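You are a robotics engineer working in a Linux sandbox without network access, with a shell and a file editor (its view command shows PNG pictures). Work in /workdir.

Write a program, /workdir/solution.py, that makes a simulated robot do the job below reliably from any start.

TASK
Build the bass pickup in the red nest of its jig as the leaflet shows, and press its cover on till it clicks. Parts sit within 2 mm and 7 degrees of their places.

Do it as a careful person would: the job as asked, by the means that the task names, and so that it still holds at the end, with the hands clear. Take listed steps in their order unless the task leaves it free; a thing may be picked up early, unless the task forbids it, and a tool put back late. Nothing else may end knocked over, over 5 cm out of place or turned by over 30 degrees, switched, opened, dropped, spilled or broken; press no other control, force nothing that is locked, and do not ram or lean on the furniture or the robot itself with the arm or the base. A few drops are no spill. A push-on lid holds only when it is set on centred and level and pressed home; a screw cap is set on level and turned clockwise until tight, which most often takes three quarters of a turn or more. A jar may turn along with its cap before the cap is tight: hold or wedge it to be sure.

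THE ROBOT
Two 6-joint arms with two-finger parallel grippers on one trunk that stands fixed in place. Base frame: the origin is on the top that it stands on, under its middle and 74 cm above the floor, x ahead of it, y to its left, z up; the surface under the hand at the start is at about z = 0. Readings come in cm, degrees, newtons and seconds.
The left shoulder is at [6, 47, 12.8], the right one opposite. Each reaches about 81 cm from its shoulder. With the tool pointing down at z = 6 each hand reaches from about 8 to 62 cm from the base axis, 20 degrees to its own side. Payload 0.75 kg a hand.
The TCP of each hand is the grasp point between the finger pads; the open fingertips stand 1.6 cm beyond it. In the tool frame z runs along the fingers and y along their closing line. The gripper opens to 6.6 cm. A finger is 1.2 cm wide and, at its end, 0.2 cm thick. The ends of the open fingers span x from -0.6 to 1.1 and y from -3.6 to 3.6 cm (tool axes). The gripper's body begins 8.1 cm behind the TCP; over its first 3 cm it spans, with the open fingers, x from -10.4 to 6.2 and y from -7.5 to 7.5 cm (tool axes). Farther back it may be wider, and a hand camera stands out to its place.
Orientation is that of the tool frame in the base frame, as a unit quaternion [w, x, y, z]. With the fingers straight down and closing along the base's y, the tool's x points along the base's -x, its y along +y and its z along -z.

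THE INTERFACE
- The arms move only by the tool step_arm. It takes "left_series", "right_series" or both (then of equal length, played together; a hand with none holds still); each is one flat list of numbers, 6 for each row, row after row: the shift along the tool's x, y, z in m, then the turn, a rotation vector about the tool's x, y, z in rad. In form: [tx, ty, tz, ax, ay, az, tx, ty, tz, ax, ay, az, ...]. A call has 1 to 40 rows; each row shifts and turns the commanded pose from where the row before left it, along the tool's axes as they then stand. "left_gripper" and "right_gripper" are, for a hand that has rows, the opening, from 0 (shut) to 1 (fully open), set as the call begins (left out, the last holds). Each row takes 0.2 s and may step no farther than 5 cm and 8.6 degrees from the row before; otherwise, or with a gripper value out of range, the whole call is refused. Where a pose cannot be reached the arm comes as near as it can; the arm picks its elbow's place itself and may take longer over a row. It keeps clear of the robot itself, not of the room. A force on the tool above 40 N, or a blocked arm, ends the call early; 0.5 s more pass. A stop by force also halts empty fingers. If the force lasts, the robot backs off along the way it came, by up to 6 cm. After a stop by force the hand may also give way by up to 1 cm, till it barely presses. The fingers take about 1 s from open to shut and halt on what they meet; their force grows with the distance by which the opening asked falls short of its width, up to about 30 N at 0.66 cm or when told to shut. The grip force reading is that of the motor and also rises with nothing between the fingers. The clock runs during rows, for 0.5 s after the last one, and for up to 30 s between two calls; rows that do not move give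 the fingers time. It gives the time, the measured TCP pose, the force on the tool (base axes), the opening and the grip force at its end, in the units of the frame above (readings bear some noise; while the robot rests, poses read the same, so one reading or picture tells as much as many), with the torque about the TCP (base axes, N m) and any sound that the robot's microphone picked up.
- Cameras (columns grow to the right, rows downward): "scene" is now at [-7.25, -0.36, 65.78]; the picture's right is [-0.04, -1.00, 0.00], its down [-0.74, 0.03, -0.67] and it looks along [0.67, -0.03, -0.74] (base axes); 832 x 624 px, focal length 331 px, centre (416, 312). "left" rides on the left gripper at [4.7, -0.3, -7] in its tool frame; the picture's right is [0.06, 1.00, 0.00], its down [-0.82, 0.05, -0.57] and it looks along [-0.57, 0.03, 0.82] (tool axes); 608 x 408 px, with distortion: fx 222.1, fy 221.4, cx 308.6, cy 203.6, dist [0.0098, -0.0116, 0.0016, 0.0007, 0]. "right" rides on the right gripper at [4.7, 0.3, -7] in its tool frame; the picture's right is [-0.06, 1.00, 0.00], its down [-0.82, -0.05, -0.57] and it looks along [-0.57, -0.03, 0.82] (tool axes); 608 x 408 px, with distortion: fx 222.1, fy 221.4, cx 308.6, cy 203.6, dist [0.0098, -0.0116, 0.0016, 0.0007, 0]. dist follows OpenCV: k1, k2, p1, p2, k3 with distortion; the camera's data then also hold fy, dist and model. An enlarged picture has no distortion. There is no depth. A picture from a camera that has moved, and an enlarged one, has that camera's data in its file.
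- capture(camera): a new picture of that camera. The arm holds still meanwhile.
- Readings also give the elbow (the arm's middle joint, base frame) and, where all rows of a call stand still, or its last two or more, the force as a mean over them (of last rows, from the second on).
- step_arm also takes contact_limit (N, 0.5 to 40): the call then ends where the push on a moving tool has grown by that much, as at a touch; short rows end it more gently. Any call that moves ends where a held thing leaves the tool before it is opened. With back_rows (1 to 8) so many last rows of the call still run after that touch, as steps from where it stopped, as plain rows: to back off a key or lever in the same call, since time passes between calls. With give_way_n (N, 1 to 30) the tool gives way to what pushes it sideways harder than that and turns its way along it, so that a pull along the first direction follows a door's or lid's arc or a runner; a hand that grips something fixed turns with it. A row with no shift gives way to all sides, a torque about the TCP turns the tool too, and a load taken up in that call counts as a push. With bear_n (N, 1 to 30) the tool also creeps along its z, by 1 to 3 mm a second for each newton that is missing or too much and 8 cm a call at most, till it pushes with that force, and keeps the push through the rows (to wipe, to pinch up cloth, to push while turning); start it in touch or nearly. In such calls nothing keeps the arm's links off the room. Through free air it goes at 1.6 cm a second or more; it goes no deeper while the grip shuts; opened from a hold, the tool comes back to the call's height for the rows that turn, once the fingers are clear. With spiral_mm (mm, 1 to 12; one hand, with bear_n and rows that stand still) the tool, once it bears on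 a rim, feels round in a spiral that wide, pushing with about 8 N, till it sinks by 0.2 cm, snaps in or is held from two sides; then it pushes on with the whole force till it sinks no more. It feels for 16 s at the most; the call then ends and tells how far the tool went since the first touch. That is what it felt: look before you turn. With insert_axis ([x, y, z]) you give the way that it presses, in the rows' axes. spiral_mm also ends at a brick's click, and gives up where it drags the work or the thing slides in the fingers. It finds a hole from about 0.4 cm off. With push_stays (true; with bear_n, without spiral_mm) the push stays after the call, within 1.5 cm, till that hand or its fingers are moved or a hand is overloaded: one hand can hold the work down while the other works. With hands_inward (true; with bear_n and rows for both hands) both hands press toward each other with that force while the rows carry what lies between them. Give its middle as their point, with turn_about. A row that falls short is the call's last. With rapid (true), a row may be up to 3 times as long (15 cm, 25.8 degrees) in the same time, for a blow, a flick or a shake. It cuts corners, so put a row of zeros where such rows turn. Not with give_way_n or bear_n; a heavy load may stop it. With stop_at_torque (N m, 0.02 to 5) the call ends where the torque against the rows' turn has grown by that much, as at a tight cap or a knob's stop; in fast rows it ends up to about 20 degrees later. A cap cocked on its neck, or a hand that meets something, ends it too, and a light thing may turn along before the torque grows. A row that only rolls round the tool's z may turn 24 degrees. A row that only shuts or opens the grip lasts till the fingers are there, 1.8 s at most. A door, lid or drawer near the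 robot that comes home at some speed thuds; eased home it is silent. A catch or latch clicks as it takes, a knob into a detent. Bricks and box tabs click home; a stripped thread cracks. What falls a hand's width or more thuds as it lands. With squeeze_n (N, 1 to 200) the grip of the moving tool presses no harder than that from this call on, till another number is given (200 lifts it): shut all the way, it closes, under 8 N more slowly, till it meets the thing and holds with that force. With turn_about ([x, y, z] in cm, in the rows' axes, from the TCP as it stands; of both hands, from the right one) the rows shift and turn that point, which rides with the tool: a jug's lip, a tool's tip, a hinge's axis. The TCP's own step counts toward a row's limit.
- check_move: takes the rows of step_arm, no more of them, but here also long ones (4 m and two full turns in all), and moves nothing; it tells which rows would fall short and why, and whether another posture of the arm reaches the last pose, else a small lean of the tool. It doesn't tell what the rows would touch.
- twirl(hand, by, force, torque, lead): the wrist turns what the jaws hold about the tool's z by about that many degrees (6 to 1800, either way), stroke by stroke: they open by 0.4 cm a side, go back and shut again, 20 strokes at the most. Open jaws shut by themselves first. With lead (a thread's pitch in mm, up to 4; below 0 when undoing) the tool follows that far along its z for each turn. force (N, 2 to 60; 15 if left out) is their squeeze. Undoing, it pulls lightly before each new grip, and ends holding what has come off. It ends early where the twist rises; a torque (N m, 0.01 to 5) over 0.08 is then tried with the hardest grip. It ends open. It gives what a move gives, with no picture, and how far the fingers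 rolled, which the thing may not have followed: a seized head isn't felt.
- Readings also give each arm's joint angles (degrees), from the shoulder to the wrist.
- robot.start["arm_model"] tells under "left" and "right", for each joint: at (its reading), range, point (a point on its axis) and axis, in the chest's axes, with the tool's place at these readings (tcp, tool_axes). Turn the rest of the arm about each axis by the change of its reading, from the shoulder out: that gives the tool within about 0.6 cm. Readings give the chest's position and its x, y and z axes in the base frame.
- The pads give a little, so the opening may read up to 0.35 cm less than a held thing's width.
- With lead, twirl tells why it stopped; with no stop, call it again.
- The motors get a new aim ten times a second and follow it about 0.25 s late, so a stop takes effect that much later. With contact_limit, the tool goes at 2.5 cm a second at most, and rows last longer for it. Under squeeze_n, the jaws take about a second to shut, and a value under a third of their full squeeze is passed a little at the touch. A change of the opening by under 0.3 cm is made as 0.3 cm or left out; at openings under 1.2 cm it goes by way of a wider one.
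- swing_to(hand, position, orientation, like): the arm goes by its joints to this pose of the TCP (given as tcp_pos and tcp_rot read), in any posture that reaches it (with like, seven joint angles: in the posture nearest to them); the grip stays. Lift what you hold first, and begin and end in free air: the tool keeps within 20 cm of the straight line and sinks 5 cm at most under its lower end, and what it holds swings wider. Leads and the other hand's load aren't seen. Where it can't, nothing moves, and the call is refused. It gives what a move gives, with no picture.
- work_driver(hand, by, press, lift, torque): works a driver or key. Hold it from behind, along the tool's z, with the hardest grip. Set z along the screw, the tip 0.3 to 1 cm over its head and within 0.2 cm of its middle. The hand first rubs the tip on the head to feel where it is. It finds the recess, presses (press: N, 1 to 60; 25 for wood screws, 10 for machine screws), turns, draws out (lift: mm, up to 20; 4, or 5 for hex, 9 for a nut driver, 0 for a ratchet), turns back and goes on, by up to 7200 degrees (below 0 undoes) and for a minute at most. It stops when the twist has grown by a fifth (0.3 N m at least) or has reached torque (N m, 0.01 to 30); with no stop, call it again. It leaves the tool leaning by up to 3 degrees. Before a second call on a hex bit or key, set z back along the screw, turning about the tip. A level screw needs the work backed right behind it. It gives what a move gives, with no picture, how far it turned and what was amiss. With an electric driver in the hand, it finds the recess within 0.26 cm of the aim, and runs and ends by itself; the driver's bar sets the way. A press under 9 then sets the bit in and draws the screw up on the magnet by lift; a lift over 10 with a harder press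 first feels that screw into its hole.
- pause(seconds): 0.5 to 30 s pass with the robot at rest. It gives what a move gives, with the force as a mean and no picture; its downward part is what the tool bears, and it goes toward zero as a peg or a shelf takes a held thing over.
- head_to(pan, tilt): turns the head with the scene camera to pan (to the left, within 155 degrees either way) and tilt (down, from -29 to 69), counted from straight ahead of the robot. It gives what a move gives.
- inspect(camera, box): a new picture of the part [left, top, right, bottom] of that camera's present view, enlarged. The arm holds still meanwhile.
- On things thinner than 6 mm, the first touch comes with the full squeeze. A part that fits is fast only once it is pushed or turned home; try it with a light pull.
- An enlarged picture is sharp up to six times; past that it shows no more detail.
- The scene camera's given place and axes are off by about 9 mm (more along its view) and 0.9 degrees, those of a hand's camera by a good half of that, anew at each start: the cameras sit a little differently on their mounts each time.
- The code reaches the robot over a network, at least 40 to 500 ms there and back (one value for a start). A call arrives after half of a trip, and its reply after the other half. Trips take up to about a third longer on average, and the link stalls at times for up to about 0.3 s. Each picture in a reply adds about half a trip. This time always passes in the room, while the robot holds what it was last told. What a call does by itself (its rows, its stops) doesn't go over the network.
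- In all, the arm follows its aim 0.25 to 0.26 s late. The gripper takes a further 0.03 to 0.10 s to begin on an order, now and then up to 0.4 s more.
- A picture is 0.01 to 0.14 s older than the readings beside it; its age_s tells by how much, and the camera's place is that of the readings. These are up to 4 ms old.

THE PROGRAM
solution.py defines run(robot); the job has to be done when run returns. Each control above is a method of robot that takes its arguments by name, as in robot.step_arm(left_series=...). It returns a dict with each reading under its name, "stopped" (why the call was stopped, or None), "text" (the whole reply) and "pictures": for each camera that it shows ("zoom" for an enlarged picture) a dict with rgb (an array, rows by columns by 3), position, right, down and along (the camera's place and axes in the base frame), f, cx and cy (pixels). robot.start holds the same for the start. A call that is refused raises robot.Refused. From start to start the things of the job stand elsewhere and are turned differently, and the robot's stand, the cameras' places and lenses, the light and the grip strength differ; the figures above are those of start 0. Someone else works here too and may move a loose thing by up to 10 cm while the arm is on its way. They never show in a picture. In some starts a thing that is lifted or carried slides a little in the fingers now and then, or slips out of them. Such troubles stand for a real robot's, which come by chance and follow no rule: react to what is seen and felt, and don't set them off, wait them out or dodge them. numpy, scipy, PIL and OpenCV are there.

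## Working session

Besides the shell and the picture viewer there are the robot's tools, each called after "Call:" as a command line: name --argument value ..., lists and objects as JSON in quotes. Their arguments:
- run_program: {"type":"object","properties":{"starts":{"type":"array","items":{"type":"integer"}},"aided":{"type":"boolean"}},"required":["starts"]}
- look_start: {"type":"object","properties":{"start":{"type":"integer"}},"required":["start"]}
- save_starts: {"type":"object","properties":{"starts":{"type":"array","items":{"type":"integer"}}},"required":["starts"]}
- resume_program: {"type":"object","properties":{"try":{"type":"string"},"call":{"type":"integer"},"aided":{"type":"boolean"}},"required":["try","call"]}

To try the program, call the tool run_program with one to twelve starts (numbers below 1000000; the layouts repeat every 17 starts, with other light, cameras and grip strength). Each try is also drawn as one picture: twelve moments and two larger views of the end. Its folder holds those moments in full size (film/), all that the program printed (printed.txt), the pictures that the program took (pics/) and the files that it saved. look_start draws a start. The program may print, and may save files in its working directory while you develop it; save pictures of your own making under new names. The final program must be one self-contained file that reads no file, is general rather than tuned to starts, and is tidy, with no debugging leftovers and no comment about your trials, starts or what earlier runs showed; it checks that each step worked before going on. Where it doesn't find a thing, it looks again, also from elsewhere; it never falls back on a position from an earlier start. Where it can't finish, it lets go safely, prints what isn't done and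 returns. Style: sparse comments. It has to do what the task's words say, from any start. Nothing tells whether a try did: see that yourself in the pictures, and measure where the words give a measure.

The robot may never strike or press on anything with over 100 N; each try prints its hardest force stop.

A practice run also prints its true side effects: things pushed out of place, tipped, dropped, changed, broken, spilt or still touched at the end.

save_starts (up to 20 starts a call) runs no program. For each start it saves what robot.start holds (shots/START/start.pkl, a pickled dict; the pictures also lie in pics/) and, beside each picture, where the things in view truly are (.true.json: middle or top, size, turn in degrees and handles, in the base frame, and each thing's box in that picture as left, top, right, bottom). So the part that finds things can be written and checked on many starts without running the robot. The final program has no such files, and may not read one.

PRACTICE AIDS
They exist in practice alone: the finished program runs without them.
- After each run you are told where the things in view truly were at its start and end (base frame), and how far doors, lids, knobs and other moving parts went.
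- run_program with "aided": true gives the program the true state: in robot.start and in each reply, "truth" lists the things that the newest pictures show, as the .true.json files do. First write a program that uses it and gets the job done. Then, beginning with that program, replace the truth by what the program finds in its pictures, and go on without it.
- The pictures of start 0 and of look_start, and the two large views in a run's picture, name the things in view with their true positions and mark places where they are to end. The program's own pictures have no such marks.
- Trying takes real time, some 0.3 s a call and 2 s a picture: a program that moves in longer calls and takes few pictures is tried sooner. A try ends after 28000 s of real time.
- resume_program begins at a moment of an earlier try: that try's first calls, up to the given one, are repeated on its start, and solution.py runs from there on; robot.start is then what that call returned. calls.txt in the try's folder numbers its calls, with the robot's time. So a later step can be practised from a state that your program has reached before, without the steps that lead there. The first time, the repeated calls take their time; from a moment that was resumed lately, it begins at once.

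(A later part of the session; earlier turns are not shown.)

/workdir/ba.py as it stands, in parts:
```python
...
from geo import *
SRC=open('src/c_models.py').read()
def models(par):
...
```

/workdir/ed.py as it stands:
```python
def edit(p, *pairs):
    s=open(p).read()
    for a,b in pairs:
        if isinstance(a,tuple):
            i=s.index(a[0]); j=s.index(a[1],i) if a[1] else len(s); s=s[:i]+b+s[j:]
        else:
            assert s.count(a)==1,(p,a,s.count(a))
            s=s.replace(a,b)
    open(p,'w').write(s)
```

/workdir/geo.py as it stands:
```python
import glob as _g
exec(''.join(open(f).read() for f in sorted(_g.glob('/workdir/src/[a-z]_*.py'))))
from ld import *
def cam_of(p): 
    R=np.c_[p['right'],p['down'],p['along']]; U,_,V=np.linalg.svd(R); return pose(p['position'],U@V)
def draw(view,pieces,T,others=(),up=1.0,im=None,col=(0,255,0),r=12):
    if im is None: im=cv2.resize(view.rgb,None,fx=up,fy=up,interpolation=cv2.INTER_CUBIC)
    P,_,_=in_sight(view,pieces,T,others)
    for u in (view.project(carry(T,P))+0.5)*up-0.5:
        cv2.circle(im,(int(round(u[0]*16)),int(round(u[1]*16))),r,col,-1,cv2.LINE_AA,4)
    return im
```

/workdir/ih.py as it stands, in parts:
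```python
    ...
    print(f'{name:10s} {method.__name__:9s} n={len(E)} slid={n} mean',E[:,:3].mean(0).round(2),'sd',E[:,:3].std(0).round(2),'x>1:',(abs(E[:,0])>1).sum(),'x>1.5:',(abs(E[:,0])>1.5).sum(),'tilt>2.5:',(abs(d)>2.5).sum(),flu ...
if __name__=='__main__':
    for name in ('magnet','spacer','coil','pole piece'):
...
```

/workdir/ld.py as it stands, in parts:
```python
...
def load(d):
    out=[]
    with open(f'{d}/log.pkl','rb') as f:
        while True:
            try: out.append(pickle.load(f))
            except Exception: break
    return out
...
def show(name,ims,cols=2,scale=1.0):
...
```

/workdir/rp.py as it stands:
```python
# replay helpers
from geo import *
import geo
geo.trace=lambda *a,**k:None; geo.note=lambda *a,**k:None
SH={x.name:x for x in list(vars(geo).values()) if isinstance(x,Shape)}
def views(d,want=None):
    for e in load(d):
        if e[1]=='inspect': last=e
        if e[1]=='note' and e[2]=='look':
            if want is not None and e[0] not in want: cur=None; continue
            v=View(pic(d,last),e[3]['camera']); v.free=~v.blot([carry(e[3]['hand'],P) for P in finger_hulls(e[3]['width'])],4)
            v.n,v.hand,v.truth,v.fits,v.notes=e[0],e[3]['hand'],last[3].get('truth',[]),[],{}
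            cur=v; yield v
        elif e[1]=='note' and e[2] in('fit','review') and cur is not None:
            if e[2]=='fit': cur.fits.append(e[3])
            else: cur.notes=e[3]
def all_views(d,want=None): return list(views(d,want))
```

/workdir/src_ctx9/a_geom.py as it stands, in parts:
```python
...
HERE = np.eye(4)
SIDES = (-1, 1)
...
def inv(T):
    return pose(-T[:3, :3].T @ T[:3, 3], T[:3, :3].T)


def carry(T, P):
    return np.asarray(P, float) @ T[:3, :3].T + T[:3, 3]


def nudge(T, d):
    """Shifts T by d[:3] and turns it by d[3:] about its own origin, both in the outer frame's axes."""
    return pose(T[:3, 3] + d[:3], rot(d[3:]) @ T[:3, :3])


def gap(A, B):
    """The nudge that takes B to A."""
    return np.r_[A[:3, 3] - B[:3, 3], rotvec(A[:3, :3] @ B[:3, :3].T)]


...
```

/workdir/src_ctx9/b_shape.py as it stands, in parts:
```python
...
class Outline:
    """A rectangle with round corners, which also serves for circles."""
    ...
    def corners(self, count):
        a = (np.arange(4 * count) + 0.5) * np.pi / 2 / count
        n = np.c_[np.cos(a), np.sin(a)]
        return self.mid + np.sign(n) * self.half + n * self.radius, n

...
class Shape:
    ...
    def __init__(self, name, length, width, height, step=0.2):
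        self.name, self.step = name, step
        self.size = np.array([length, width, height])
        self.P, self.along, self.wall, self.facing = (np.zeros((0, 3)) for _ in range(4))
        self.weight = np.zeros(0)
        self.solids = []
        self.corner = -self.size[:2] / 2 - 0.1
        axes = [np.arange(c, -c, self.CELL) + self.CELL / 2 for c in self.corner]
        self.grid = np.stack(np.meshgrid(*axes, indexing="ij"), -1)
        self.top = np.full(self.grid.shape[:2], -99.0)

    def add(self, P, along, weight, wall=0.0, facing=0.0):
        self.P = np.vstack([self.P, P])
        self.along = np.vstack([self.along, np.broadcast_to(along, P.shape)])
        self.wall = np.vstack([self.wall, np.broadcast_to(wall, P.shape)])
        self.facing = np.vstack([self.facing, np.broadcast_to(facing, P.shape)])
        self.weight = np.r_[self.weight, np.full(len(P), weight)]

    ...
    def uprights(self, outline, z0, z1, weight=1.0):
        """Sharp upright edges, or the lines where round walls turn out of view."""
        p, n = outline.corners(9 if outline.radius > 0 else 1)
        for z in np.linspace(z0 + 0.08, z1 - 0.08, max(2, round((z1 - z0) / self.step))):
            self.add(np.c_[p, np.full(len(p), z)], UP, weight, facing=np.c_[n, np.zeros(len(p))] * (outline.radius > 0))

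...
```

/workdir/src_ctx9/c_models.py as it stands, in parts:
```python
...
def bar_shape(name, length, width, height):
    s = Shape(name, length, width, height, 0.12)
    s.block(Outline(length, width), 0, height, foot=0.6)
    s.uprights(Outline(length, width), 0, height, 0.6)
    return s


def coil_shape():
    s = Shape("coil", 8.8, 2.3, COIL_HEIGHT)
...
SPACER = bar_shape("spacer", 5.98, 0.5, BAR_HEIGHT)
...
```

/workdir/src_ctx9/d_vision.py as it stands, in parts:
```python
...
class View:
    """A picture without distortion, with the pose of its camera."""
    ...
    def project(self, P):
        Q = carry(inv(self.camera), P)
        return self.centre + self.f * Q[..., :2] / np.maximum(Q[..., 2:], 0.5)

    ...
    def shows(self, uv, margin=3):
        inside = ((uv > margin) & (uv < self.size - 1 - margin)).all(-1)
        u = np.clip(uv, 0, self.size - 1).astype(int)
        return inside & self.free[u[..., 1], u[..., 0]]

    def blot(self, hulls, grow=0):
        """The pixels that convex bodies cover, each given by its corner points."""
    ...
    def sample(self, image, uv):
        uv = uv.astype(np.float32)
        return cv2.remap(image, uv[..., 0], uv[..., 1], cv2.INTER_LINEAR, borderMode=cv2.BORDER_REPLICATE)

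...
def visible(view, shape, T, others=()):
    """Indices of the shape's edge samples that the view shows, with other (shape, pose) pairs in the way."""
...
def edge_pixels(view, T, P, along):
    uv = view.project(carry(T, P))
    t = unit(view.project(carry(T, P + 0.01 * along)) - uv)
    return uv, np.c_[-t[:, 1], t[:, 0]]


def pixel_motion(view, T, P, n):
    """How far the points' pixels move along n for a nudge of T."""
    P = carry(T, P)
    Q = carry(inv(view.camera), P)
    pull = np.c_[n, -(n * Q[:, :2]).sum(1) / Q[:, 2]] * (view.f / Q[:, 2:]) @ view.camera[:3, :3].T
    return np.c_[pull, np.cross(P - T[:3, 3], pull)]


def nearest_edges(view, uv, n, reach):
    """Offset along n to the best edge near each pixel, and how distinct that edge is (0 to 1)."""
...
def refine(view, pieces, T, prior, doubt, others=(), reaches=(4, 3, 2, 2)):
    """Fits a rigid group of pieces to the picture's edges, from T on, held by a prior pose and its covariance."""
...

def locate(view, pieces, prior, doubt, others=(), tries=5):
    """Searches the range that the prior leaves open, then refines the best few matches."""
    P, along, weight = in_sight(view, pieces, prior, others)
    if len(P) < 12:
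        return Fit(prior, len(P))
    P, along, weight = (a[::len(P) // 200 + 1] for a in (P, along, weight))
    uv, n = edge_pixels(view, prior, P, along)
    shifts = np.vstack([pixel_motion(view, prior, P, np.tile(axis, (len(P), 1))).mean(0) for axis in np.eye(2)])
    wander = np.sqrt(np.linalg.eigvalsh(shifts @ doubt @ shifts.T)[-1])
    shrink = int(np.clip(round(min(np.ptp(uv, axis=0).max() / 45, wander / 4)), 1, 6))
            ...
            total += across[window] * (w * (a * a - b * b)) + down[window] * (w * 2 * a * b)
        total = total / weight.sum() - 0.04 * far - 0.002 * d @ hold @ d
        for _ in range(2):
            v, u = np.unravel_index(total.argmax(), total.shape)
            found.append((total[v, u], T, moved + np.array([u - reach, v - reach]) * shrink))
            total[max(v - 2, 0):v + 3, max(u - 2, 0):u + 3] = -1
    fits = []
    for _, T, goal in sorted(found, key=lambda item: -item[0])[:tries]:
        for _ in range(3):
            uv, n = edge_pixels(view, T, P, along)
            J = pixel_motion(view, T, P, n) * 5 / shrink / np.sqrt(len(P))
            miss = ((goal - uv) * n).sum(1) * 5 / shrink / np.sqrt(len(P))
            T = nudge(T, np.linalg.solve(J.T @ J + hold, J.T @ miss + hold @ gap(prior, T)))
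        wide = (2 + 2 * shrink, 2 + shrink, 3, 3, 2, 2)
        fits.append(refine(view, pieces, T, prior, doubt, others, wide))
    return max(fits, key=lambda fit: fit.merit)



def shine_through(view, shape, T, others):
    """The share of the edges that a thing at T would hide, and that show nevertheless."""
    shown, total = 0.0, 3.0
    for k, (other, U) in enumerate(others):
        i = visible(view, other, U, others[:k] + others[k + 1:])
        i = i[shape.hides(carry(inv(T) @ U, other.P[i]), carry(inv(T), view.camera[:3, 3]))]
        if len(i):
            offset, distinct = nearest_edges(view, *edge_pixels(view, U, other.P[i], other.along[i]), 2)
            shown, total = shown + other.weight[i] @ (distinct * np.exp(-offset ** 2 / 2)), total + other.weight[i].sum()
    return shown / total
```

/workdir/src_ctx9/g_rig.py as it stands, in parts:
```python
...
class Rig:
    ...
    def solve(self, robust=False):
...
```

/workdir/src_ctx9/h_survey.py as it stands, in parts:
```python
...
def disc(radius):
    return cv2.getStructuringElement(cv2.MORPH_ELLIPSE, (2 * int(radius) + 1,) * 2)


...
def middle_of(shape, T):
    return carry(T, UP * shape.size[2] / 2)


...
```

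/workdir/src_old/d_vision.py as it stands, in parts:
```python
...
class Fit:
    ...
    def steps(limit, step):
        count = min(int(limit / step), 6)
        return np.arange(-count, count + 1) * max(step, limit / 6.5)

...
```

```bash
cd /workdir; cat > dr3.py <<'E'
import pickle,sys
from rp import *
C=pickle.load(open('dr2.pkl','rb'))
def view_of(c):
    rgb=cv2.imdecode(c['rgb'],1); v=View(dict(rgb=rgb,f=c['pf'],cx=c['centre'][0]+.5,cy=c['centre'][1]+.5),c['f']['camera'])
    v.free=np.unpackbits(c['free'])[:rgb.shape[0]*rgb.shape[1]].reshape(rgb.shape[:2])>0; return v
def ends_shown(view,shape,T,others):
    i=visible(view,shape,T,others); out=[]
    for side in SIDES:
        k=i[(np.abs(shape.along[i,0])<0.5)&(shape.P[i,0]*side>0)]
        if len(k)<4: out.append(np.nan); continue
        offset,distinct=nearest_edges(view,*edge_pixels(view,T,shape.P[k],shape.along[k]),4)
        out.append(np.average(distinct*np.exp(-offset**2/6),weights=shape.weight[k]))
    return out
def colour(view,shape,T,others):
    m=view.blot([corners(shape,T)]); m=cv2.erode(m.astype(np.uint8),disc(2))>0; m&=view.free
    if m.sum()<50: return np.full(5,np.nan)
    l=np.log(view.light[m]-32); w=l[:,0]-l[:,2]; g=l[:,1]-(l[:,0]+l[:,2])/2
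    return np.r_[np.percentile(w,[15,50,85]),np.median(g),np.median(l.mean(1))]
if __name__=='__main__':
  R=[]
  for c in C:
    f=c['f']; s=SH[f['shape']]
    if f['shape']!=sys.argv[1]: continue
    v=view_of(c); oth=[(SH[n],U) for n,U in f['others']]
    e=ends_shown(v,s,f['T'],oth); R.append((c,e,colour(v,s,f['T'],oth)))
  T=[r for r in R if r[0]['dist']<1.3 and r[0]['f']['score']>0.66]; P=[r for r in R if r[0]['dist']>=1.3 and r[0]['f']['score']>0.55]
  print(len(T),len(P))
  print('true min-end pct',np.nanpercentile([np.nanmin(r[1]+[1]) for r in T],[0,1,3,10,50]))
  print('colour',np.nanpercentile([r[2] for r in T],[0,2,50,98,100],axis=0))
  for r in sorted(T,key=lambda r:np.nanmin(r[1]+[1]))[:16]: print('T',r[0]['run'][5:],r[0]['n'],r[0]['k'],round(r[0]['f']['score'],2),np.array(r[1]),r[2])
  for r in sorted(P,key=lambda r:-np.nanmin(r[1]+[1]))[:30]: print('P',r[0]['run'][5:],r[0]['n'],r[0]['k'],round(r[0]['f']['score'],2),np.array(r[1]),r[2],round(r[0]['dist'],1))
E
python3 dr3.py spacer
```

```text
335 43
true min-end pct [0.02 0.13 0.22 0.68 0.95]
colour [[0.   0.01 0.06 0.01 4.79]
 [0.01 0.08 0.11 0.01 4.88]
 [0.18 0.21 0.23 0.04 5.31]
 [0.31 0.34 0.38 0.08 5.54]
 [0.45 0.47 0.67 0.08 5.56]]
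T 020_start12 156 0 0.88 [0.02 0.86] [0.09 0.19 0.21 0.04 5.36]
T 027_start233 195 0 0.94 [0.07 0.98] [0.18 0.19 0.2  0.06 5.31]
T 021_start19 148 1 0.81 [0.12 0.22] [0.45 0.47 0.67 0.02 5.04]
T 027_start233 222 0 0.85 [0.13 0.8 ] [0.16 0.2  0.24 0.05 5.32]
T 020_start1 138 1 0.95 [0.98 0.15] [0.18 0.19 0.21 0.07 5.33]
T 028_start308 181 1 0.84 [0.15 0.29] [0.2  0.22 0.38 0.03 5.13]
T 029_start308 151 0 0.79 [0.9  0.16] [0.18 0.2  0.35 0.03 4.92]
T 020_start7 183 0 0.95 [0.17 0.98] [0.06 0.17 0.18 0.05 5.5 ]
T 028_start308 183 0 0.77 [0.87 0.18] [0.18 0.2  0.34 0.03 4.93]
T 028_start308 181 0 0.79 [0.19 0.18] [0.2  0.22 0.38 0.03 5.13]
T 026_start13 117 0 0.94 [0.98 0.22] [0.25 0.26 0.28 0.05 5.21]
T 029_start310 284 1 0.78 [0.23 0.3 ] [0.29 0.32 0.34 0.03 5.05]
T 029_start308 149 1 0.9 [0.93 0.24] [0.21 0.22 0.35 0.02 5.27]
T 021_start11 151 1 0.92 [0.97 0.39] [0.14 0.17 0.18 0.04 5.28]
T 029_start308 149 0 0.84 [0.88 0.39] [0.21 0.22 0.35 0.02 5.27]
T 028_start310 127 1 0.92 [0.39 0.98] [0.28 0.3  0.31 0.04 4.94]
P 029_start310 277 3 0.85 [nan nan] [-0.08 -0.06 -0.06 -0.02  4.39] 12.9
P 029_start310 346 1 0.88 [ nan 0.96] [-0.06 -0.02 -0.01 -0.02  4.42] 17.6
P 029_start310 295 1 0.56 [0.49 0.52] [0.1  0.3  0.33 0.   4.23] 43.7
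P 029_start310 311 1 0.8 [0.61 0.42] [0.28 0.34 0.37 0.06 4.61] 57.7
P 029_start310 311 0 0.78 [0.51 0.42] [0.3  0.34 0.37 0.06 4.62] 57.7
P 029_start310 259 0 0.7 [0.29 0.47] [0.25 0.28 0.34 0.07 5.26] 45.0
P 029_start310 273 2 0.69 [0.36 0.29] [0.11 0.11 0.36 0.   5.13] 15.5
P 029_start310 259 1 0.71 [0.29 0.45] [0.25 0.28 0.34 0.07 5.26] 45.0
P 029_start310 249 3 0.55 [0.27 0.96] [0.24 0.26 0.3  0.07 5.29] 45.2
P 029_start310 273 1 0.57 [0.25 0.44] [0.11 0.11 0.13 0.   5.14] 14.9
P 029_start310 284 3 0.55 [0.25  nan] [0.08 0.32 0.33 0.03 5.07] 1.4
P 029_start310 408 1 0.88 [0.51 0.23] [0.11 0.11 0.12 0.   5.11] 14.5
P 029_start310 370 0 0.8 [0.6  0.23] [0.1  0.11 0.12 0.01 5.17] 12.0
P 029_start310 249 0 0.6 [0.55 0.21] [0.18 0.28 0.31 0.   4.42] 46.0
P 029_start310 249 1 0.73 [0.56 0.21] [0.17 0.28 0.31 0.   4.42] 46.0
P 029_start310 275 3 0.68 [0.21 0.58] [ 0.34  0.36  0.38 -0.01  4.39] 12.2
P 021_start21 237 3 0.58 [0.2  0.18] [-0.32 -0.27 -0.18  0.27  4.66] 30.7
P 021_start21 195 1 0.62 [0.18 0.24] [-0.32 -0.27 -0.19  0.27  4.62] 30.8
P 021_start21 185 1 0.63 [0.17 0.19] [-0.32 -0.27 -0.18  0.27  4.64] 30.8
P 021_start21 211 1 0.64 [0.17 0.23] [0.28 0.32 0.34 0.07 4.87] 28.0
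P 029_start310 303 3 0.59 [0.16 0.43] [ 0.34  0.36  0.39 -0.    4.32] 12.4
P 029_start310 370 1 0.92 [0.72 0.16] [0.1  0.11 0.12 0.   5.17] 11.9
P 029_start310 291 1 0.64 [0.16 0.66] [0.08 0.27 0.3  0.   4.1 ] 43.4
P 029_start310 291 0 0.64 [0.16 0.65] [0.08 0.27 0.3  0.   4.1 ] 43.4
P 021_start21 237 1 0.63 [0.19 0.15] [-0.32 -0.27 -0.18  0.27  4.66] 30.8
P 029_start310 408 0 0.88 [0.54 0.15] [0.11 0.11 0.12 0.   5.12] 14.8
P 021_start21 227 1 0.63 [0.21 0.14] [-0.33 -0.27 -0.19  0.27  4.71] 30.8
P 029_start310 206 0 0.73 [0.13 0.49] [-0.27 -0.21  0.26  0.23  4.64] 28.7
P 029_start310 287 1 0.66 [0.21 0.08] [0.3  0.32 0.34 0.   4.53] 43.1
P 021_start21 213 1 0.65 [0.08 0.16] [0.28 0.32 0.35 0.07 4.75] 27.9
```

```bash
cd /workdir; cat > dr4.py <<'E'
from dr3 import *
want=[('020_start12',156,0),('027_start233',195,0),('021_start19',148,1),('020_start1',138,1),('028_start308',181,1),('029_start308',151,0),('020_start7',183,0),('026_start13',117,0),('029_start310',311,1)]
ims=[]
for r,n,k in want:
    c=[c for c in C if c['run'][5:]==r and c['n']==n and c['k']==k][0]; v=view_of(c); f=c['f']
    ims.append(draw(v,[(SPACER,HERE)],f['T'],[(SH[n],U) for n,U in f['others']]))
show('a',ims,3,0.75)
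E
python3 dr4.py
```

```text
(no output)
```

View /workdir/v/a.png

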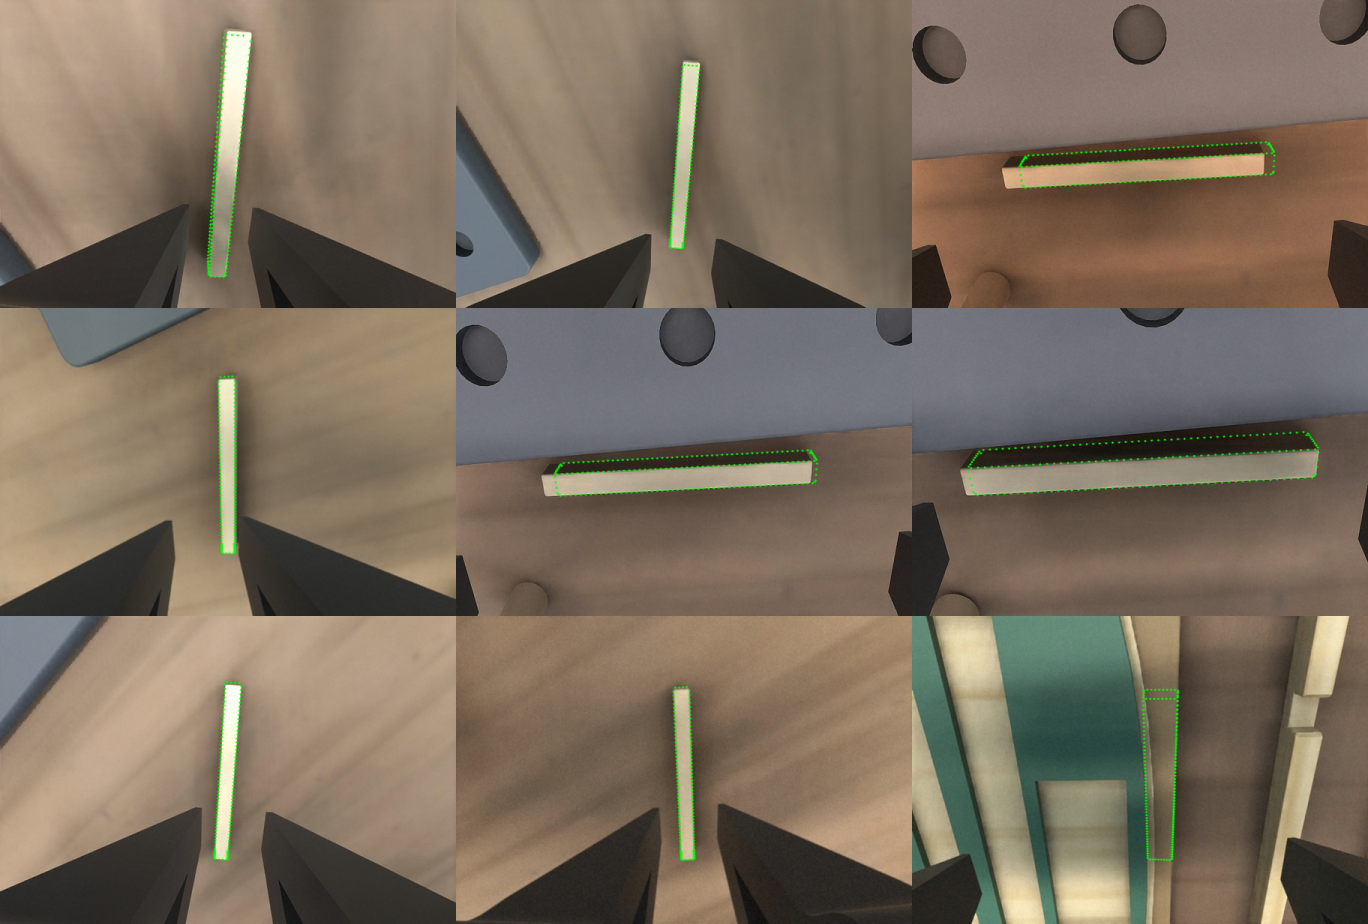

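```bash
cd /workdir; python3 - <<'E'
from ed import edit
edit('src/d_vision.py',
("""def locate(view, pieces, prior, doubt, others=(), tries=5):
""","""def drawn_to(view, goal, T, P, along, prior, hold, blur):
    \"\"\"The pose, from T on, that takes the edge samples to pixels that are good to about blur.\"\"\"
    for _ in range(3):
        uv, n = edge_pixels(view, T, P, along)
        J, miss = pixel_motion(view, T, P, n), ((goal - uv) * n).sum(1)
        weight = 25 / blur ** 2 / len(P)
        T = nudge(T, np.linalg.solve(weight * J.T @ J + hold, weight * J.T @ miss + hold @ gap(prior, T)))
    return T


def locate(view, pieces, prior, doubt, others=(), tries=5):
"""),
("""        for _ in range(3):
            uv, n = edge_pixels(view, T, P, along)
            J = pixel_motion(view, T, P, n) * 5 / shrink / np.sqrt(len(P))
            miss = ((goal - uv) * n).sum(1) * 5 / shrink / np.sqrt(len(P))
            T = nudge(T, np.linalg.solve(J.T @ J + hold, J.T @ miss + hold @ gap(prior, T)))
        wide = (2 + 2 * shrink, 2 + shrink, 3, 3, 2, 2)
        fits.append(refine(view, pieces, T, prior, doubt, others, wide))
""","""        T = drawn_to(view, goal, T, P, along, prior, hold, shrink)
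        fits.append(refine(view, pieces, T, prior, doubt, others, (2 + 2 * shrink, 2 + shrink, 3, 3, 2, 2)))
"""))
E
cat > dr5.py <<'E'
from dr3 import *
def end_matches(view, shape, T, others, shifts):
    """Per end of a bar that shows: its edge samples, and how well they match when shifted along the bar."""
    i = visible(view, shape, T, others)
    for side in SIDES:
        k = i[(np.abs(shape.along[i, 0]) < 0.5) & (shape.P[i, 0] * side > 0)]
        if len(k) >= 4:
            P = (shape.P[k] + np.outer(shifts, [1, 0, 0])[:, None]).reshape(-1, 3)
            uv, n = edge_pixels(view, T, P, np.tile(shape.along[k], (len(shifts), 1)))
            a, b = (np.log(view.sample(view.light, (uv + s * n)[None])[0]) for s in (-2, 2))
            step = np.abs(a - b).max(1) * view.shows(uv)
            yield k, (step / (step + 0.12)).reshape(len(shifts), -1) @ shape.weight[k] / shape.weight[k].sum()
def ends_score(view, shape, T, others):
    return [m.max() for _, m in end_matches(view, shape, T, others, np.arange(-0.08, 0.09, 0.02))]
def match_ends(view, shape, fit, prior, doubt, others):
    shifts = np.arange(-1.3, 1.31, 0.02)
    ends = list(end_matches(view, shape, fit.T, others, shifts))
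    if not ends: return fit
    way = np.r_[fit.T[:3, 0], 0, 0, 0]
    off = (shifts - gap(prior, fit.T) @ way) ** 2 / (way @ doubt @ way + 0.01)
    a, b = ends[0][1] - 0.01 * off, ends[-1][1] - 0.01 * off
    total = a[:, None] + b[None] - 2.0 * (shifts[:, None] - shifts[None]) ** 2
    best = np.unravel_index(total.argmax(), total.shape)
    P = shape.P.copy()
    for (k, _), j in zip(ends, best): P[k, 0] += shifts[j]
    i = visible(view, shape, fit.T, others)
    T = drawn_to(view, view.project(carry(fit.T, P[i])), fit.T, shape.P[i], shape.along[i], prior, np.linalg.inv(doubt), 0.5)
    new = refine(view, [(shape, HERE)], T, prior, doubt, others)
    worth = lambda f: f.merit + 0.3 * np.mean(ends_score(view, shape, f.T, others) or [0])
    return max(fit, new, key=worth)
if __name__=='__main__':
  R=[]
  for c in C:
    f=c['f']; s=SH[f['shape']]
    if f['shape']!=sys.argv[1]: continue
    v=view_of(c); oth=[(SH[n],U) for n,U in f['others']]
    fit=refine(v,[(s,HERE)],f['T'],f['prior'],f['doubt'],oth,(2,2)); e0=ends_score(v,s,fit.T,oth)
    new=match_ends(v,s,fit,f['prior'],f['doubt'],oth); e=ends_score(v,s,new.T,oth)
    R.append((c,e,e0,fit,new,(middle_of(s,new.T)-middle_of(s,fit.T))@fit.T[:3,0]*10))
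  T=[r for r in R if r[0]['dist']<1.3 and r[0]['f']['score']>0.66]; P=[r for r in R if r[0]['dist']>=1.3 and r[4].score>0.55]
  me=lambda e:min(e) if len(e)==2 else np.nan
  print(len(T),len(P),'one end only',sum(len(r[1])<2 for r in T))
  print('true min-end pct',np.nanpercentile([me(r[2]) for r in T],[0,1,3,10,50]),np.nanpercentile([me(r[1]) for r in T],[0,1,3,10,50]))
  print('moved mm',np.percentile([abs(r[5]) for r in T],[50,90,97,100]))
  pr=lambda t,r:print(t,r[0]['run'][5:],r[0]['n'],r[0]['k'],round(r[3].score,2),np.array(r[2]),'->',round(r[4].score,2),np.array(r[1]),round(r[5],1))
  for r in sorted(T,key=lambda r:min(r[1]+[1]))[:10]: pr('T',r)
  for r in sorted(T,key=lambda r:-abs(r[5]))[:10]: pr('M',r)
  for r in sorted(P,key=lambda r:-min(r[1]+[1]))[:14]: pr('P',r)
E
python3 dr5.py spacer; python3 dr5.py magnet
```

```text
335 42 one end only 4
true min-end pct [0.21 0.26 0.59 0.64 0.73] [0.23 0.58 0.6  0.64 0.73]
moved mm [0.   0.01 0.31 7.66]
T 029_start308 151 0 0.79 [0.74 0.23] -> 0.79 [0.74 0.23] 0.0
T 028_start308 183 0 0.76 [0.71 0.24] -> 0.76 [0.71 0.24] 0.0
T 029_start308 149 1 0.9 [0.74 0.3 ] -> 0.9 [0.74 0.3 ] 0.0
T 028_start309 127 1 0.9 [0.58 0.8 ] -> 0.9 [0.58 0.8 ] -0.0
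T 028_start309 127 0 0.89 [0.58 0.81] -> 0.89 [0.59 0.81] -0.0
T 028_start309 98 0 0.93 [0.78 0.59] -> 0.93 [0.78 0.59] 0.0
T 027_start224 164 0 0.91 [0.59 0.81] -> 0.93 [0.59 0.81] 0.1
T 029_start309 101 0 0.92 [0.77 0.59] -> 0.92 [0.77 0.59] -0.0
T 026_start120 145 0 0.86 [0.59 0.77] -> 0.86 [0.59 0.77] 0.0
T 020_start1 112 0 0.94 [0.6  0.75] -> 0.94 [0.6  0.75] 0.0
M 029_start310 284 1 0.71 [0.21] -> 0.67 [0.64 0.65] -7.7
M 021_start19 148 1 0.82 [0.21 0.26] -> 0.8 [0.73 0.74] 3.0
M 028_start308 181 1 0.84 [0.66 0.27] -> 0.8 [0.72 0.71] 1.8
M 028_start308 181 0 0.79 [0.73 0.26] -> 0.78 [0.72 0.71] 1.2
M 027_start237 166 1 0.94 [0.8  0.65] -> 0.94 [0.8  0.69] -1.0
M 027_start228 164 1 0.93 [0.78 0.66] -> 0.94 [0.78 0.66] -0.9
M 027_start233 197 0 0.85 [0.82 0.55] -> 0.84 [0.82 0.77] 0.8
M 027_start233 222 0 0.86 [0.82 0.72] -> 0.9 [0.81 0.72] 0.7
M 026_start13 143 1 0.96 [0.8  0.85] -> 0.96 [0.8  0.85] -0.6
M 020_start7 183 0 0.92 [0.85 0.82] -> 0.94 [0.85 0.82] 0.4
P 029_start310 277 3 0.84 [] -> 0.84 [] 0.0
P 029_start310 346 1 0.87 [0.77] -> 0.87 [0.77] -0.0
P 029_start310 311 0 0.78 [0.44 0.36] -> 0.79 [0.45 0.37] -1.6
P 029_start310 311 1 0.8 [0.45 0.37] -> 0.8 [0.45 0.37] 0.3
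P 029_start310 249 3 0.56 [0.31 0.83] -> 0.56 [0.31 0.83] 0.0
P 029_start310 259 1 0.71 [0.28 0.43] -> 0.71 [0.3  0.42] 1.1
P 029_start310 259 0 0.7 [0.28 0.42] -> 0.7 [0.28 0.42] 0.0
P 029_start310 370 0 0.82 [0.48 0.27] -> 0.82 [0.48 0.27] 0.0
P 029_start310 273 1 0.57 [0.27 0.39] -> 0.57 [0.27 0.39] 0.0
P 029_start310 284 3 0.56 [0.2] -> 0.58 [0.26] -3.9
P 029_start310 275 3 0.68 [0.24 0.42] -> 0.68 [0.24 0.43] 0.0
P 029_start310 291 0 0.65 [0.14 0.54] -> 0.65 [0.22 0.54] 0.4
P 021_start21 211 1 0.64 [0.22 0.27] -> 0.64 [0.22 0.27] 0.0
P 029_start310 303 3 0.59 [0.21 0.36] -> 0.59 [0.21 0.36] 0.0
176 0 one end only 4
true min-end pct [0.15 0.26 0.31 0.59 0.65] [0.26 0.32 0.53 0.61 0.66]
moved mm [0.   0.62 1.66 4.11]
T 027_start224 115 1 0.84 [0.73 0.15] -> 0.87 [0.74 0.26] -1.8
T 020_start6 80 1 0.89 [0.27 0.66] -> 0.89 [0.27 0.66] 0.0
T 026_start120 90 1 0.89 [0.33 0.71] -> 0.89 [0.33 0.71] 0.0
T 021_start34 80 1 0.83 [0.73 0.39] -> 0.83 [0.73 0.39] 0.0
T 027_start233 122 1 0.88 [0.73 0.52] -> 0.88 [0.73 0.52] 0.0
T 027_start233 167 0 0.85 [0.7  0.53] -> 0.85 [0.7  0.53] 0.0
T 020_start3 74 1 0.8 [0.56 0.7 ] -> 0.82 [0.56 0.74] 0.8
T 029_start309 77 0 0.84 [0.71 0.57] -> 0.84 [0.71 0.57] 0.0
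T 020_start3 74 0 0.83 [0.58 0.76] -> 0.83 [0.58 0.76] 0.0
T 026_start21 104 0 0.7 [0.67 0.59] -> 0.7 [0.67 0.59] 0.0
M 028_start305 96 1 0.65 [0.68 0.52] -> 0.88 [0.67] -4.1
M 027_start221 79 1 0.82 [0.41 0.39] -> 0.76 [0.79 0.71] 2.9
M 028_start304 102 0 0.74 [0.31 0.21] -> 0.81 [0.66 0.69] -2.7
M 028_start306 95 1 0.81 [0.3  0.46] -> 0.94 [0.79 0.77] 2.6
M 028_start312 73 1 0.83 [0.34 0.31] -> 0.85 [0.62 0.77] -2.0
M 027_start224 115 1 0.84 [0.73 0.15] -> 0.87 [0.74 0.26] -1.8
M 026_start209 83 0 0.83 [0.79 0.49] -> 0.82 [0.79 0.77] -1.4
M 028_start310 104 1 0.84 [0.67 0.69] -> 0.91 [0.64 0.74] -1.3
M 028_start310 104 0 0.8 [0.65 0.69] -> 0.9 [0.65 0.71] -1.2
M 021_start21 133 1 0.73 [0.6  0.64] -> 0.75 [0.61 0.65] -0.9
```

```bash
cd /workdir; cat > dr6.py <<'E'
from dr5 import *
name=sys.argv[1]; s=SH[name]; w0=s.weight.copy()
CC=[c for c in C if c['f']['shape']==name]
for gain,search in ((1,0),(1,1),(3,0),(3,1)):
  s.weight=w0*np.where(np.abs(s.along[:,0])<0.5,gain,1); R=[]
  for c in CC:
    f=c['f']; v=view_of(c); oth=[(SH[n],U) for n,U in f['others']]
    fit=locate(v,[(s,HERE)],f['prior'],f['doubt'],oth)
    if search and fit.count>12: fit=match_ends(v,s,fit,f['prior'],f['doubt'],oth)
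    R.append((c,ends_score(v,s,fit.T,oth),fit))
  T=[r for r in R if r[0]['dist']<1.3 and r[0]['f']['score']>0.66]; P=[r for r in R if r[0]['dist']>=1.3]
  me=np.array([min(r[1]+[1]) for r in T])
  print(gain,search,'true score',np.percentile([r[2].score for r in T],[0,1,3,10,50]),'ends',np.percentile(me,[0,1,3,10,50]),'bad',[(r[0]['run'][5:],r[0]['n'],r[0]['k']) for r,m in zip(T,me) if m<0.5][:6])
  if P: print('     phantom',np.sort([r[2].score for r in P])[-6:],np.sort([min(r[1]) for r in P if len(r[1])==2 and r[2].score>0.5])[-5:],flush=True)
E
(python3 dr6.py spacer > o1.txt & python3 dr6.py magnet > o2.txt; wait); cat o1.txt o2.txt
```

```text
1 0 true score [0.71 0.78 0.82 0.89 0.95] ends [0.12 0.26 0.58 0.63 0.73] bad [('021_start19', 148, 1), ('021_start19', 171, 1), ('026_start21', 125, 1), ('027_start233', 197, 0), ('028_start308', 181, 0), ('028_start308', 181, 1)]
     phantom [0.87 0.88 0.88 0.9  0.92 0.92] [0.29 0.31 0.36 0.37 0.79]
1 1 true score [0.71 0.78 0.8  0.89 0.95] ends [0.24 0.39 0.59 0.64 0.73] bad [('021_start19', 171, 1), ('026_start21', 125, 1), ('028_start308', 183, 0), ('029_start308', 151, 0), ('029_start310', 284, 1)]
     phantom [0.87 0.88 0.88 0.9  0.92 0.92] [0.36 0.37 0.45 0.62 0.79]
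3 0 true score [0.5  0.71 0.79 0.85 0.94] ends [0.12 0.41 0.59 0.63 0.73] bad [('020_start1', 110, 1), ('020_start1', 138, 1), ('026_start21', 125, 1), ('027_start233', 197, 0), ('028_start305', 121, 1), ('028_start308', 183, 0)]
     phantom [0.79 0.8  0.8  0.84 0.84 0.87] [0.46 0.49 0.63 0.65 0.79]
3 1 true score [0.5  0.7  0.79 0.86 0.94] ends [0.3  0.59 0.61 0.65 0.73] bad [('028_start308', 183, 0)]
     phantom [0.79 0.8  0.8  0.84 0.84 0.87] [0.49 0.5  0.62 0.65 0.79]
1 0 true score [0.68 0.68 0.7  0.75 0.83] ends [0.05 0.15 0.27 0.57 0.65] bad [('020_start6', 80, 1), ('020_start7', 135, 1), ('021_start21', 133, 1), ('021_start34', 80, 1), ('026_start120', 90, 1), ('026_start209', 83, 0)]
1 1 true score [0.68 0.69 0.7  0.75 0.84] ends [0.27 0.28 0.42 0.6  0.66] bad [('020_start6', 80, 1), ('020_start7', 135, 1), ('021_start34', 80, 1), ('026_start120', 90, 1), ('026_start21', 102, 1), ('029_start302', 72, 1)]
3 0 true score [0.71 0.72 0.74 0.76 0.83] ends [0.51 0.54 0.59 0.62 0.66] bad []
3 1 true score [0.71 0.73 0.74 0.77 0.84] ends [0.51 0.55 0.6  0.62 0.66] bad []
```

```bash
cd /workdir; cat > dr7.py <<'E'
from dr5 import *
name='spacer'; s=SH[name]; w0=s.weight.copy()
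CC=[c for c in C if c['f']['shape']==name and (c['dist']>=1.3 or c['f']['score']<0.85)]
s.weight=w0*np.where(np.abs(s.along[:,0])<0.5,3,1); ims=[]
for c in CC:
    f=c['f']; v=view_of(c); oth=[(SH[n],U) for n,U in f['others']]
    fit=locate(v,[(s,HERE)],f['prior'],f['doubt'],oth)
    if fit.count>12: fit=match_ends(v,s,fit,f['prior'],f['doubt'],oth)
    e=ends_score(v,s,fit.T,oth)
    if (c['dist']>=1.3 and len(e)==2 and min(e)>0.45 and fit.score>0.5) or (c['dist']<1.3 and f['score']>0.66 and (fit.score<0.72 or min(e+[1])<0.5)):
        print(c['run'],c['n'],c['k'],round(c['dist'],1),round(f['score'],2),round(fit.score,2),np.array(e)); ims.append(draw(v,[(s,HERE)],fit.T,oth))
show('a',ims[:12],3,0.7)
E
python3 dr7.py
```

```text
runs/021_start21 205 0 29.6 0.52 0.58 [0.79 0.81]
runs/027_start221 114 0 0.4 0.71 0.7 [0.77 0.65]
runs/028_start308 183 0 0.5 0.77 0.7 [0.71 0.3 ]
runs/029_start308 151 0 0.4 0.79 0.67 [0.71 0.73]
runs/029_start310 249 2 45.8 0.43 0.56 [0.49 0.78]
runs/029_start310 271 1 0.6 0.7 0.5 [0.66]
runs/029_start310 284 1 0.7 0.78 0.69 [0.62 0.71]
runs/029_start310 284 3 1.4 0.55 0.55 [0.63 0.5 ]
runs/029_start310 295 1 43.7 0.56 0.59 [0.47 0.59]
runs/029_start310 346 0 17.7 0.45 0.57 [0.62 0.76]
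runs/029_start310 346 1 17.6 0.88 0.87 [0.65 0.77]
```

View /workdir/v/a.png

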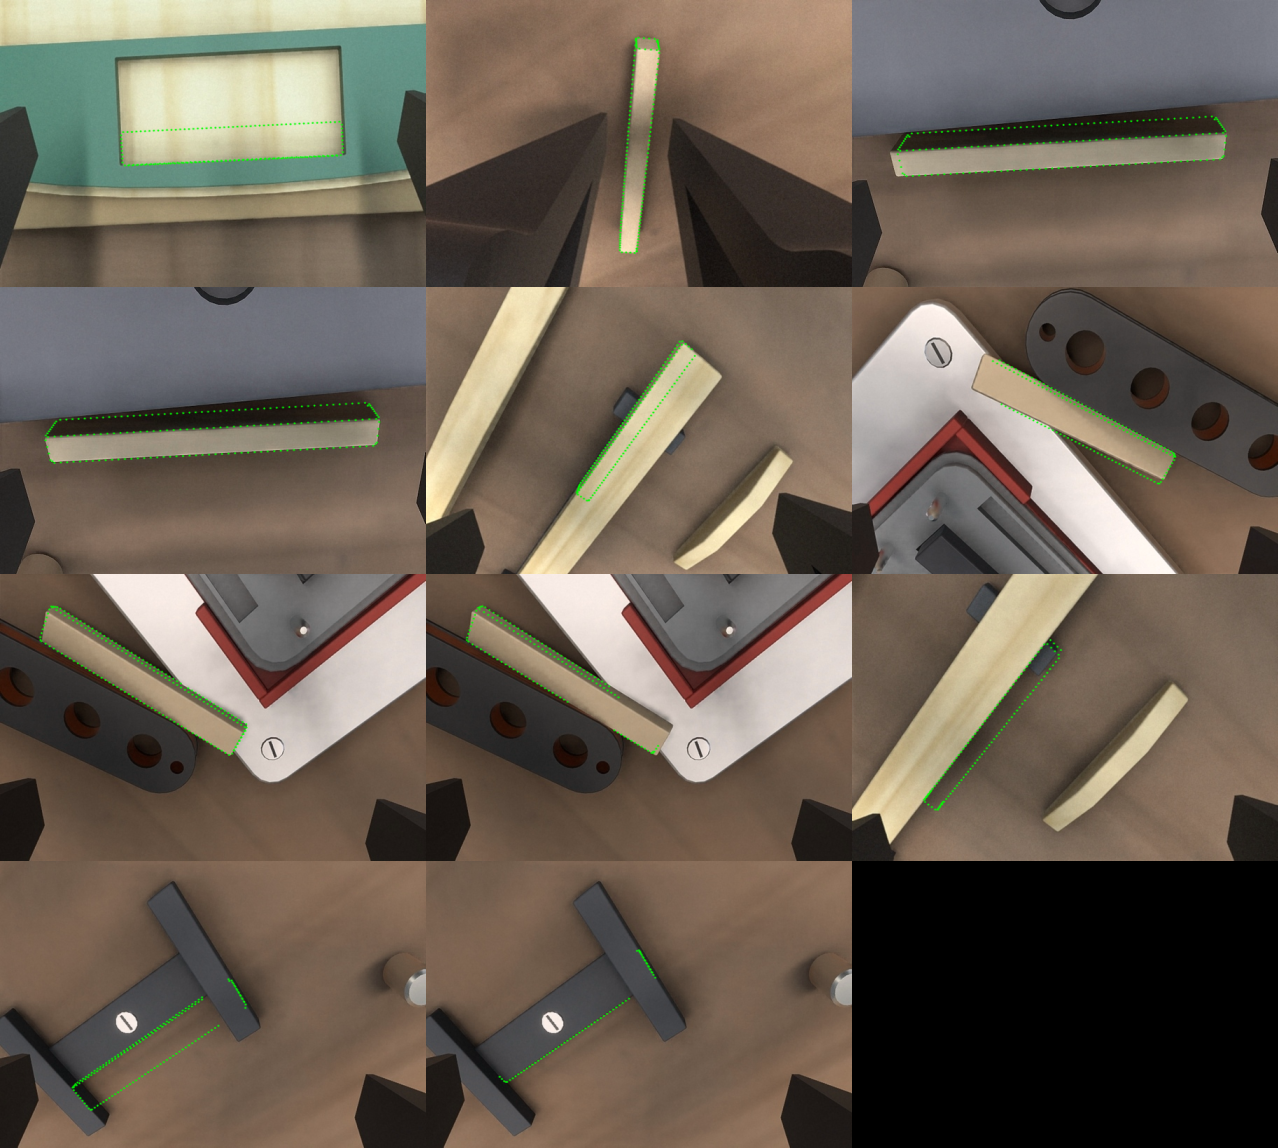

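```bash
cd /workdir; python3 - <<'E'
from ed import edit
edit('src/b_shape.py',
("""        self.solids = []
""","""        self.solids, self.ends = [], []
"""))
edit('src/c_models.py',
("""    s.uprights(Outline(length, width), 0, height, 0.6)
    return s
""","""    s.uprights(Outline(length, width), 0, height, 0.6)
    s.ends = [(np.abs(s.along[:, 0]) < 0.5) & (s.P[:, 0] * side > 0) for side in SIDES]
    s.weight[np.any(s.ends, 0)] *= 3
    return s
"""))
edit('src/d_vision.py',
("""    return max(fits, key=lambda fit: fit.merit)



def shine_through""","""    return max(fits, key=lambda fit: fit.merit)


def end_steps(view, shape, T, others, shifts):
    \"\"\"For each end of a bar that shows: its edge samples, and how much the colour changes (0 to 1) at these shifts of it.\"\"\"
    shown = visible(view, shape, T, others)
    for i in (shown[end[shown]] for end in shape.ends if end[shown].sum() > 3):
        P = (shape.P[i] + np.outer(shifts, [1, 0, 0])[:, None]).reshape(-1, 3)
        uv, n = edge_pixels(view, T, P, np.tile(shape.along[i], (len(shifts), 1)))
        inner, outer = np.log(view.sample(view.light, np.stack([uv - 2 * n, uv + 2 * n])))
        step = np.abs(inner - outer).max(1) * view.shows(uv)
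        yield i, np.average((step / (step + 0.12)).reshape(len(shifts), -1), 1, shape.weight[i])


def ends_shown(view, shape, T, others):
    return [steps.max() for _, steps in end_steps(view, shape, T, others, np.linspace(-0.08, 0.08, 9))]


def locate_closely(view, shape, prior, doubt, others=()):
    \"\"\"Locates one thing. A bar may match by its long edges alone, so its ends get a search of their own.\"\"\"
    fit, shifts = locate(view, [(shape, HERE)], prior, doubt, others), np.linspace(-1.3, 1.3, 131)
    if not (ends := list(end_steps(view, shape, fit.T, others, shifts))):
        return fit
    way = np.r_[fit.T[:3, 0], 0, 0, 0]
    far = 0.01 * (shifts - gap(prior, fit.T) @ way) ** 2 / (way @ doubt @ way + 0.01)
    total = np.add.outer(ends[0][1] - far, ends[-1][1] - far) - 2 * np.subtract.outer(shifts, shifts) ** 2
    P, i = shape.P.copy(), visible(view, shape, fit.T, others)
    for (end, _), best in zip(ends, np.unravel_index(total.argmax(), total.shape)):
        P[end, 0] += shifts[best]
    T = drawn_to(view, view.project(carry(fit.T, P[i])), fit.T, shape.P[i], shape.along[i], prior, np.linalg.inv(doubt), 0.5)
    return max(fit, refine(view, [(shape, HERE)], T, prior, doubt, others),
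               key=lambda fit: fit.merit + 0.3 * np.mean(ends_shown(view, shape, fit.T, others) or 0))


def shine_through"""))
E
cat sv2.py; cat pl.py | head -50
```

```text
from sv import *
import os,pickle
geo.trace=lambda *a,level=1:None
geo.note=lambda *a,**k:None
geo.true_near=lambda p:''
class R:
    class Refused(Exception): pass
def truth_of(s):
    out=[]
    for k in [s%17]+[x for x in range(100,159) if x%17==s%17]:
        for t in json.load(open(sorted(glob.glob(f'shots/{k}/pics/*scene*.true.json'))[0]))['things']:
            if 'centre' in t and not any(norm(np.subtract(t['centre'],o['centre']))<0.6 for o in out): out.append(t)
    return out
def job_of(r):
    s=int(r.split('start')[1]); rb=R(); rb.start=pickle.load(open(f'shots/{s%17}/start.pkl','rb')); job=Job(rb); job.rig=Rig([job.head,*job.arms])
    T,_=tiles_of(r); job.given=cam_of(T[0]); job.survey=Survey(mosaic(T),job.given); job.find_jig(); job.find_parts(); job.truth=truth_of(s)
    return job
ALL=[r for r in sorted(os.listdir('runs')) if r[:3] in ('028','027','026','025','021','020','017','016') or r in ('018_start9',)]
if __name__=='__main__':
  for r in [r for r in ALL if any(a in r for a in sys.argv[1:])] or ALL:
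    job=job_of(r); S=job.survey; bad=[]
    for t in job.loose():
        m=middle_of(t.shape,t.T); e=min([norm((x['centre']-m)[:2]) for x in job.truth if t.shape.name.split()[-1] in x['name']],default=99)
        if e>3.2: bad.append(f'{t.shape.name}{m.round(0)}')
    paper=[t.shape.name for t in job.things if S.in_leaflet(middle_of(t.shape,t.T)[None]).any()]
    lf=[x['centre'] for x in job.truth if x['name']=='leaflet']
    print(r,'lost',[(s.name,job.missing(s)) for s in (RACK,REST,*job.lost()) if job.missing(s)],'BAD' if bad else '',*bad,'PAPER' if paper else '',*paper,'NOLEAF' if lf and not S.in_leaflet(np.array([[lf[0][0]-2,lf[0][1]+d,6] for d in (-13,0,13)])).all() else '',flush=True)
    im=S.rgb.copy(); m=S.enlarged(S.in_leaflet(S.ground(),0)); im[m]=im[m]*0.7; im[~S.open,0]//=2; im[S.marked,2]=255
    for s,U in job.placed(): draw(S,[(s,HERE)],U,im=im,r=14)
    cv2.imwrite(f'v/sv_{r}.png',cv2.resize(im[:,:,::-1],None,fx=.6,fy=.6,interpolation=cv2.INTER_AREA))
    if lf: print('      ',np.round([(b-a,np.degrees(s),o+s*(a+b)/2-lf[0][0],(a+b)/2-lf[0][1]) for a,b,s,o in S.leaflets],1).tolist())
# offline planner test on surveyed layouts
import sys,time,pickle
from sv import *
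import geo
geo.trace=lambda *a,level=1: print('   ',*[np.round(x,2) if isinstance(x,(float,np.ndarray)) else x for x in a]) if level<1 else None
geo.note=lambda *a,**k:None
geo.true_near=lambda p:''
class R: pass
def job_of(r):
    s=int(r.split('start')[1])%17
    rb=R(); rb.start=pickle.load(open(f'shots/{s}/start.pkl','rb')); job=Job(rb); job.rig=Rig([job.head,*job.arms])
    T,truth=tiles_of(r); job.given=cam_of(T[0]); job.survey=Survey(mosaic(T),job.given); job.find_jig(); job.find_parts()
    A,B=[],[]
    for t in job.loose():
        m=middle_of(t.shape,t.T); c=min([x['centre'] for x in truth if t.shape.name.split()[-1] in x['name']],key=lambda c:norm(c-m),default=None)
        if c is not None and norm(c-m)<3.5: A.append(m[0]+1j*m[1]); B.append(c[0]+1j*c[1])
    A,B=np.array(A),np.array(B); k=np.vdot(A-A.mean(),B-B.mean()); k/=abs(k); o=B.mean()-k*A.mean(); M=flat(o.real,o.imag,0,np.angle(k))
    for t in job.things+[job.jig]: t.T=M@t.T
    job.survey.camera=M@job.survey.camera; job.truth=truth
    return job
def tell(mv):
    g=(gap(mv.G,HERE)*[1,1,1,57,57,57]); H=mv.part.T@mv.turn@mv.G; E=mv.end@mv.G
    return (f"{'' if mv.seat else 'RELAY '}{mv.shape.name[:3]} {mv.arm.side[0]} {mv.cost:.1f}"+(f" L{np.degrees(lean_of(H)):.0f}/{np.degrees(lean_of(E)):.0f}" if lean_of(H)+lean_of(E)>.05 else '')
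        +(f" w{mv.width}/{mv.opening:.1f} {mv.part.T[:2,3].round(0)}>{mv.end[:2,3].round(0)}" if not mv.seat else ''))
def play(job,most=30):
    out=[]
    for k in range(most):
        if not job.vacant(): break
        t0=time.time(); seat=job.vacant()[0]
        try: mv=job.next_move()
        except Trouble as e: out.append(f'!!{e}'); seat.found=seat.place(); continue
        out.append(tell(mv)+(f' ({time.time()-t0:.0f}s)' if time.time()-t0>5 else ''))
        job.things.remove(mv.part)
        if mv.seat: seat.found=seat.place()
        else: job.things.append(Thing(mv.shape,mv.end if mv.shape is POLE else flat(*mv.end[:2,3],0,yaw_of(mv.end)),None,True))
    return ' | '.join(out)
if __name__=='__main__':
  for r in [RUNS[int(k)] if k.isdigit() else k for k in sys.argv[1:]] or RUNS:
    job=job_of(r); print(r,job.jig.T[:3,3],len(job.things))
    for shape in job.lost(): print('  lost',shape.name,[(f.T[:3,3].round(1),round(f.score,2),job.is_possible(shape,f.T)) for f in job.survey.suspects(shape,job.placed(),lambda s:not job.survey.in_leaflet(s))][:6])
    print(play(job))
```

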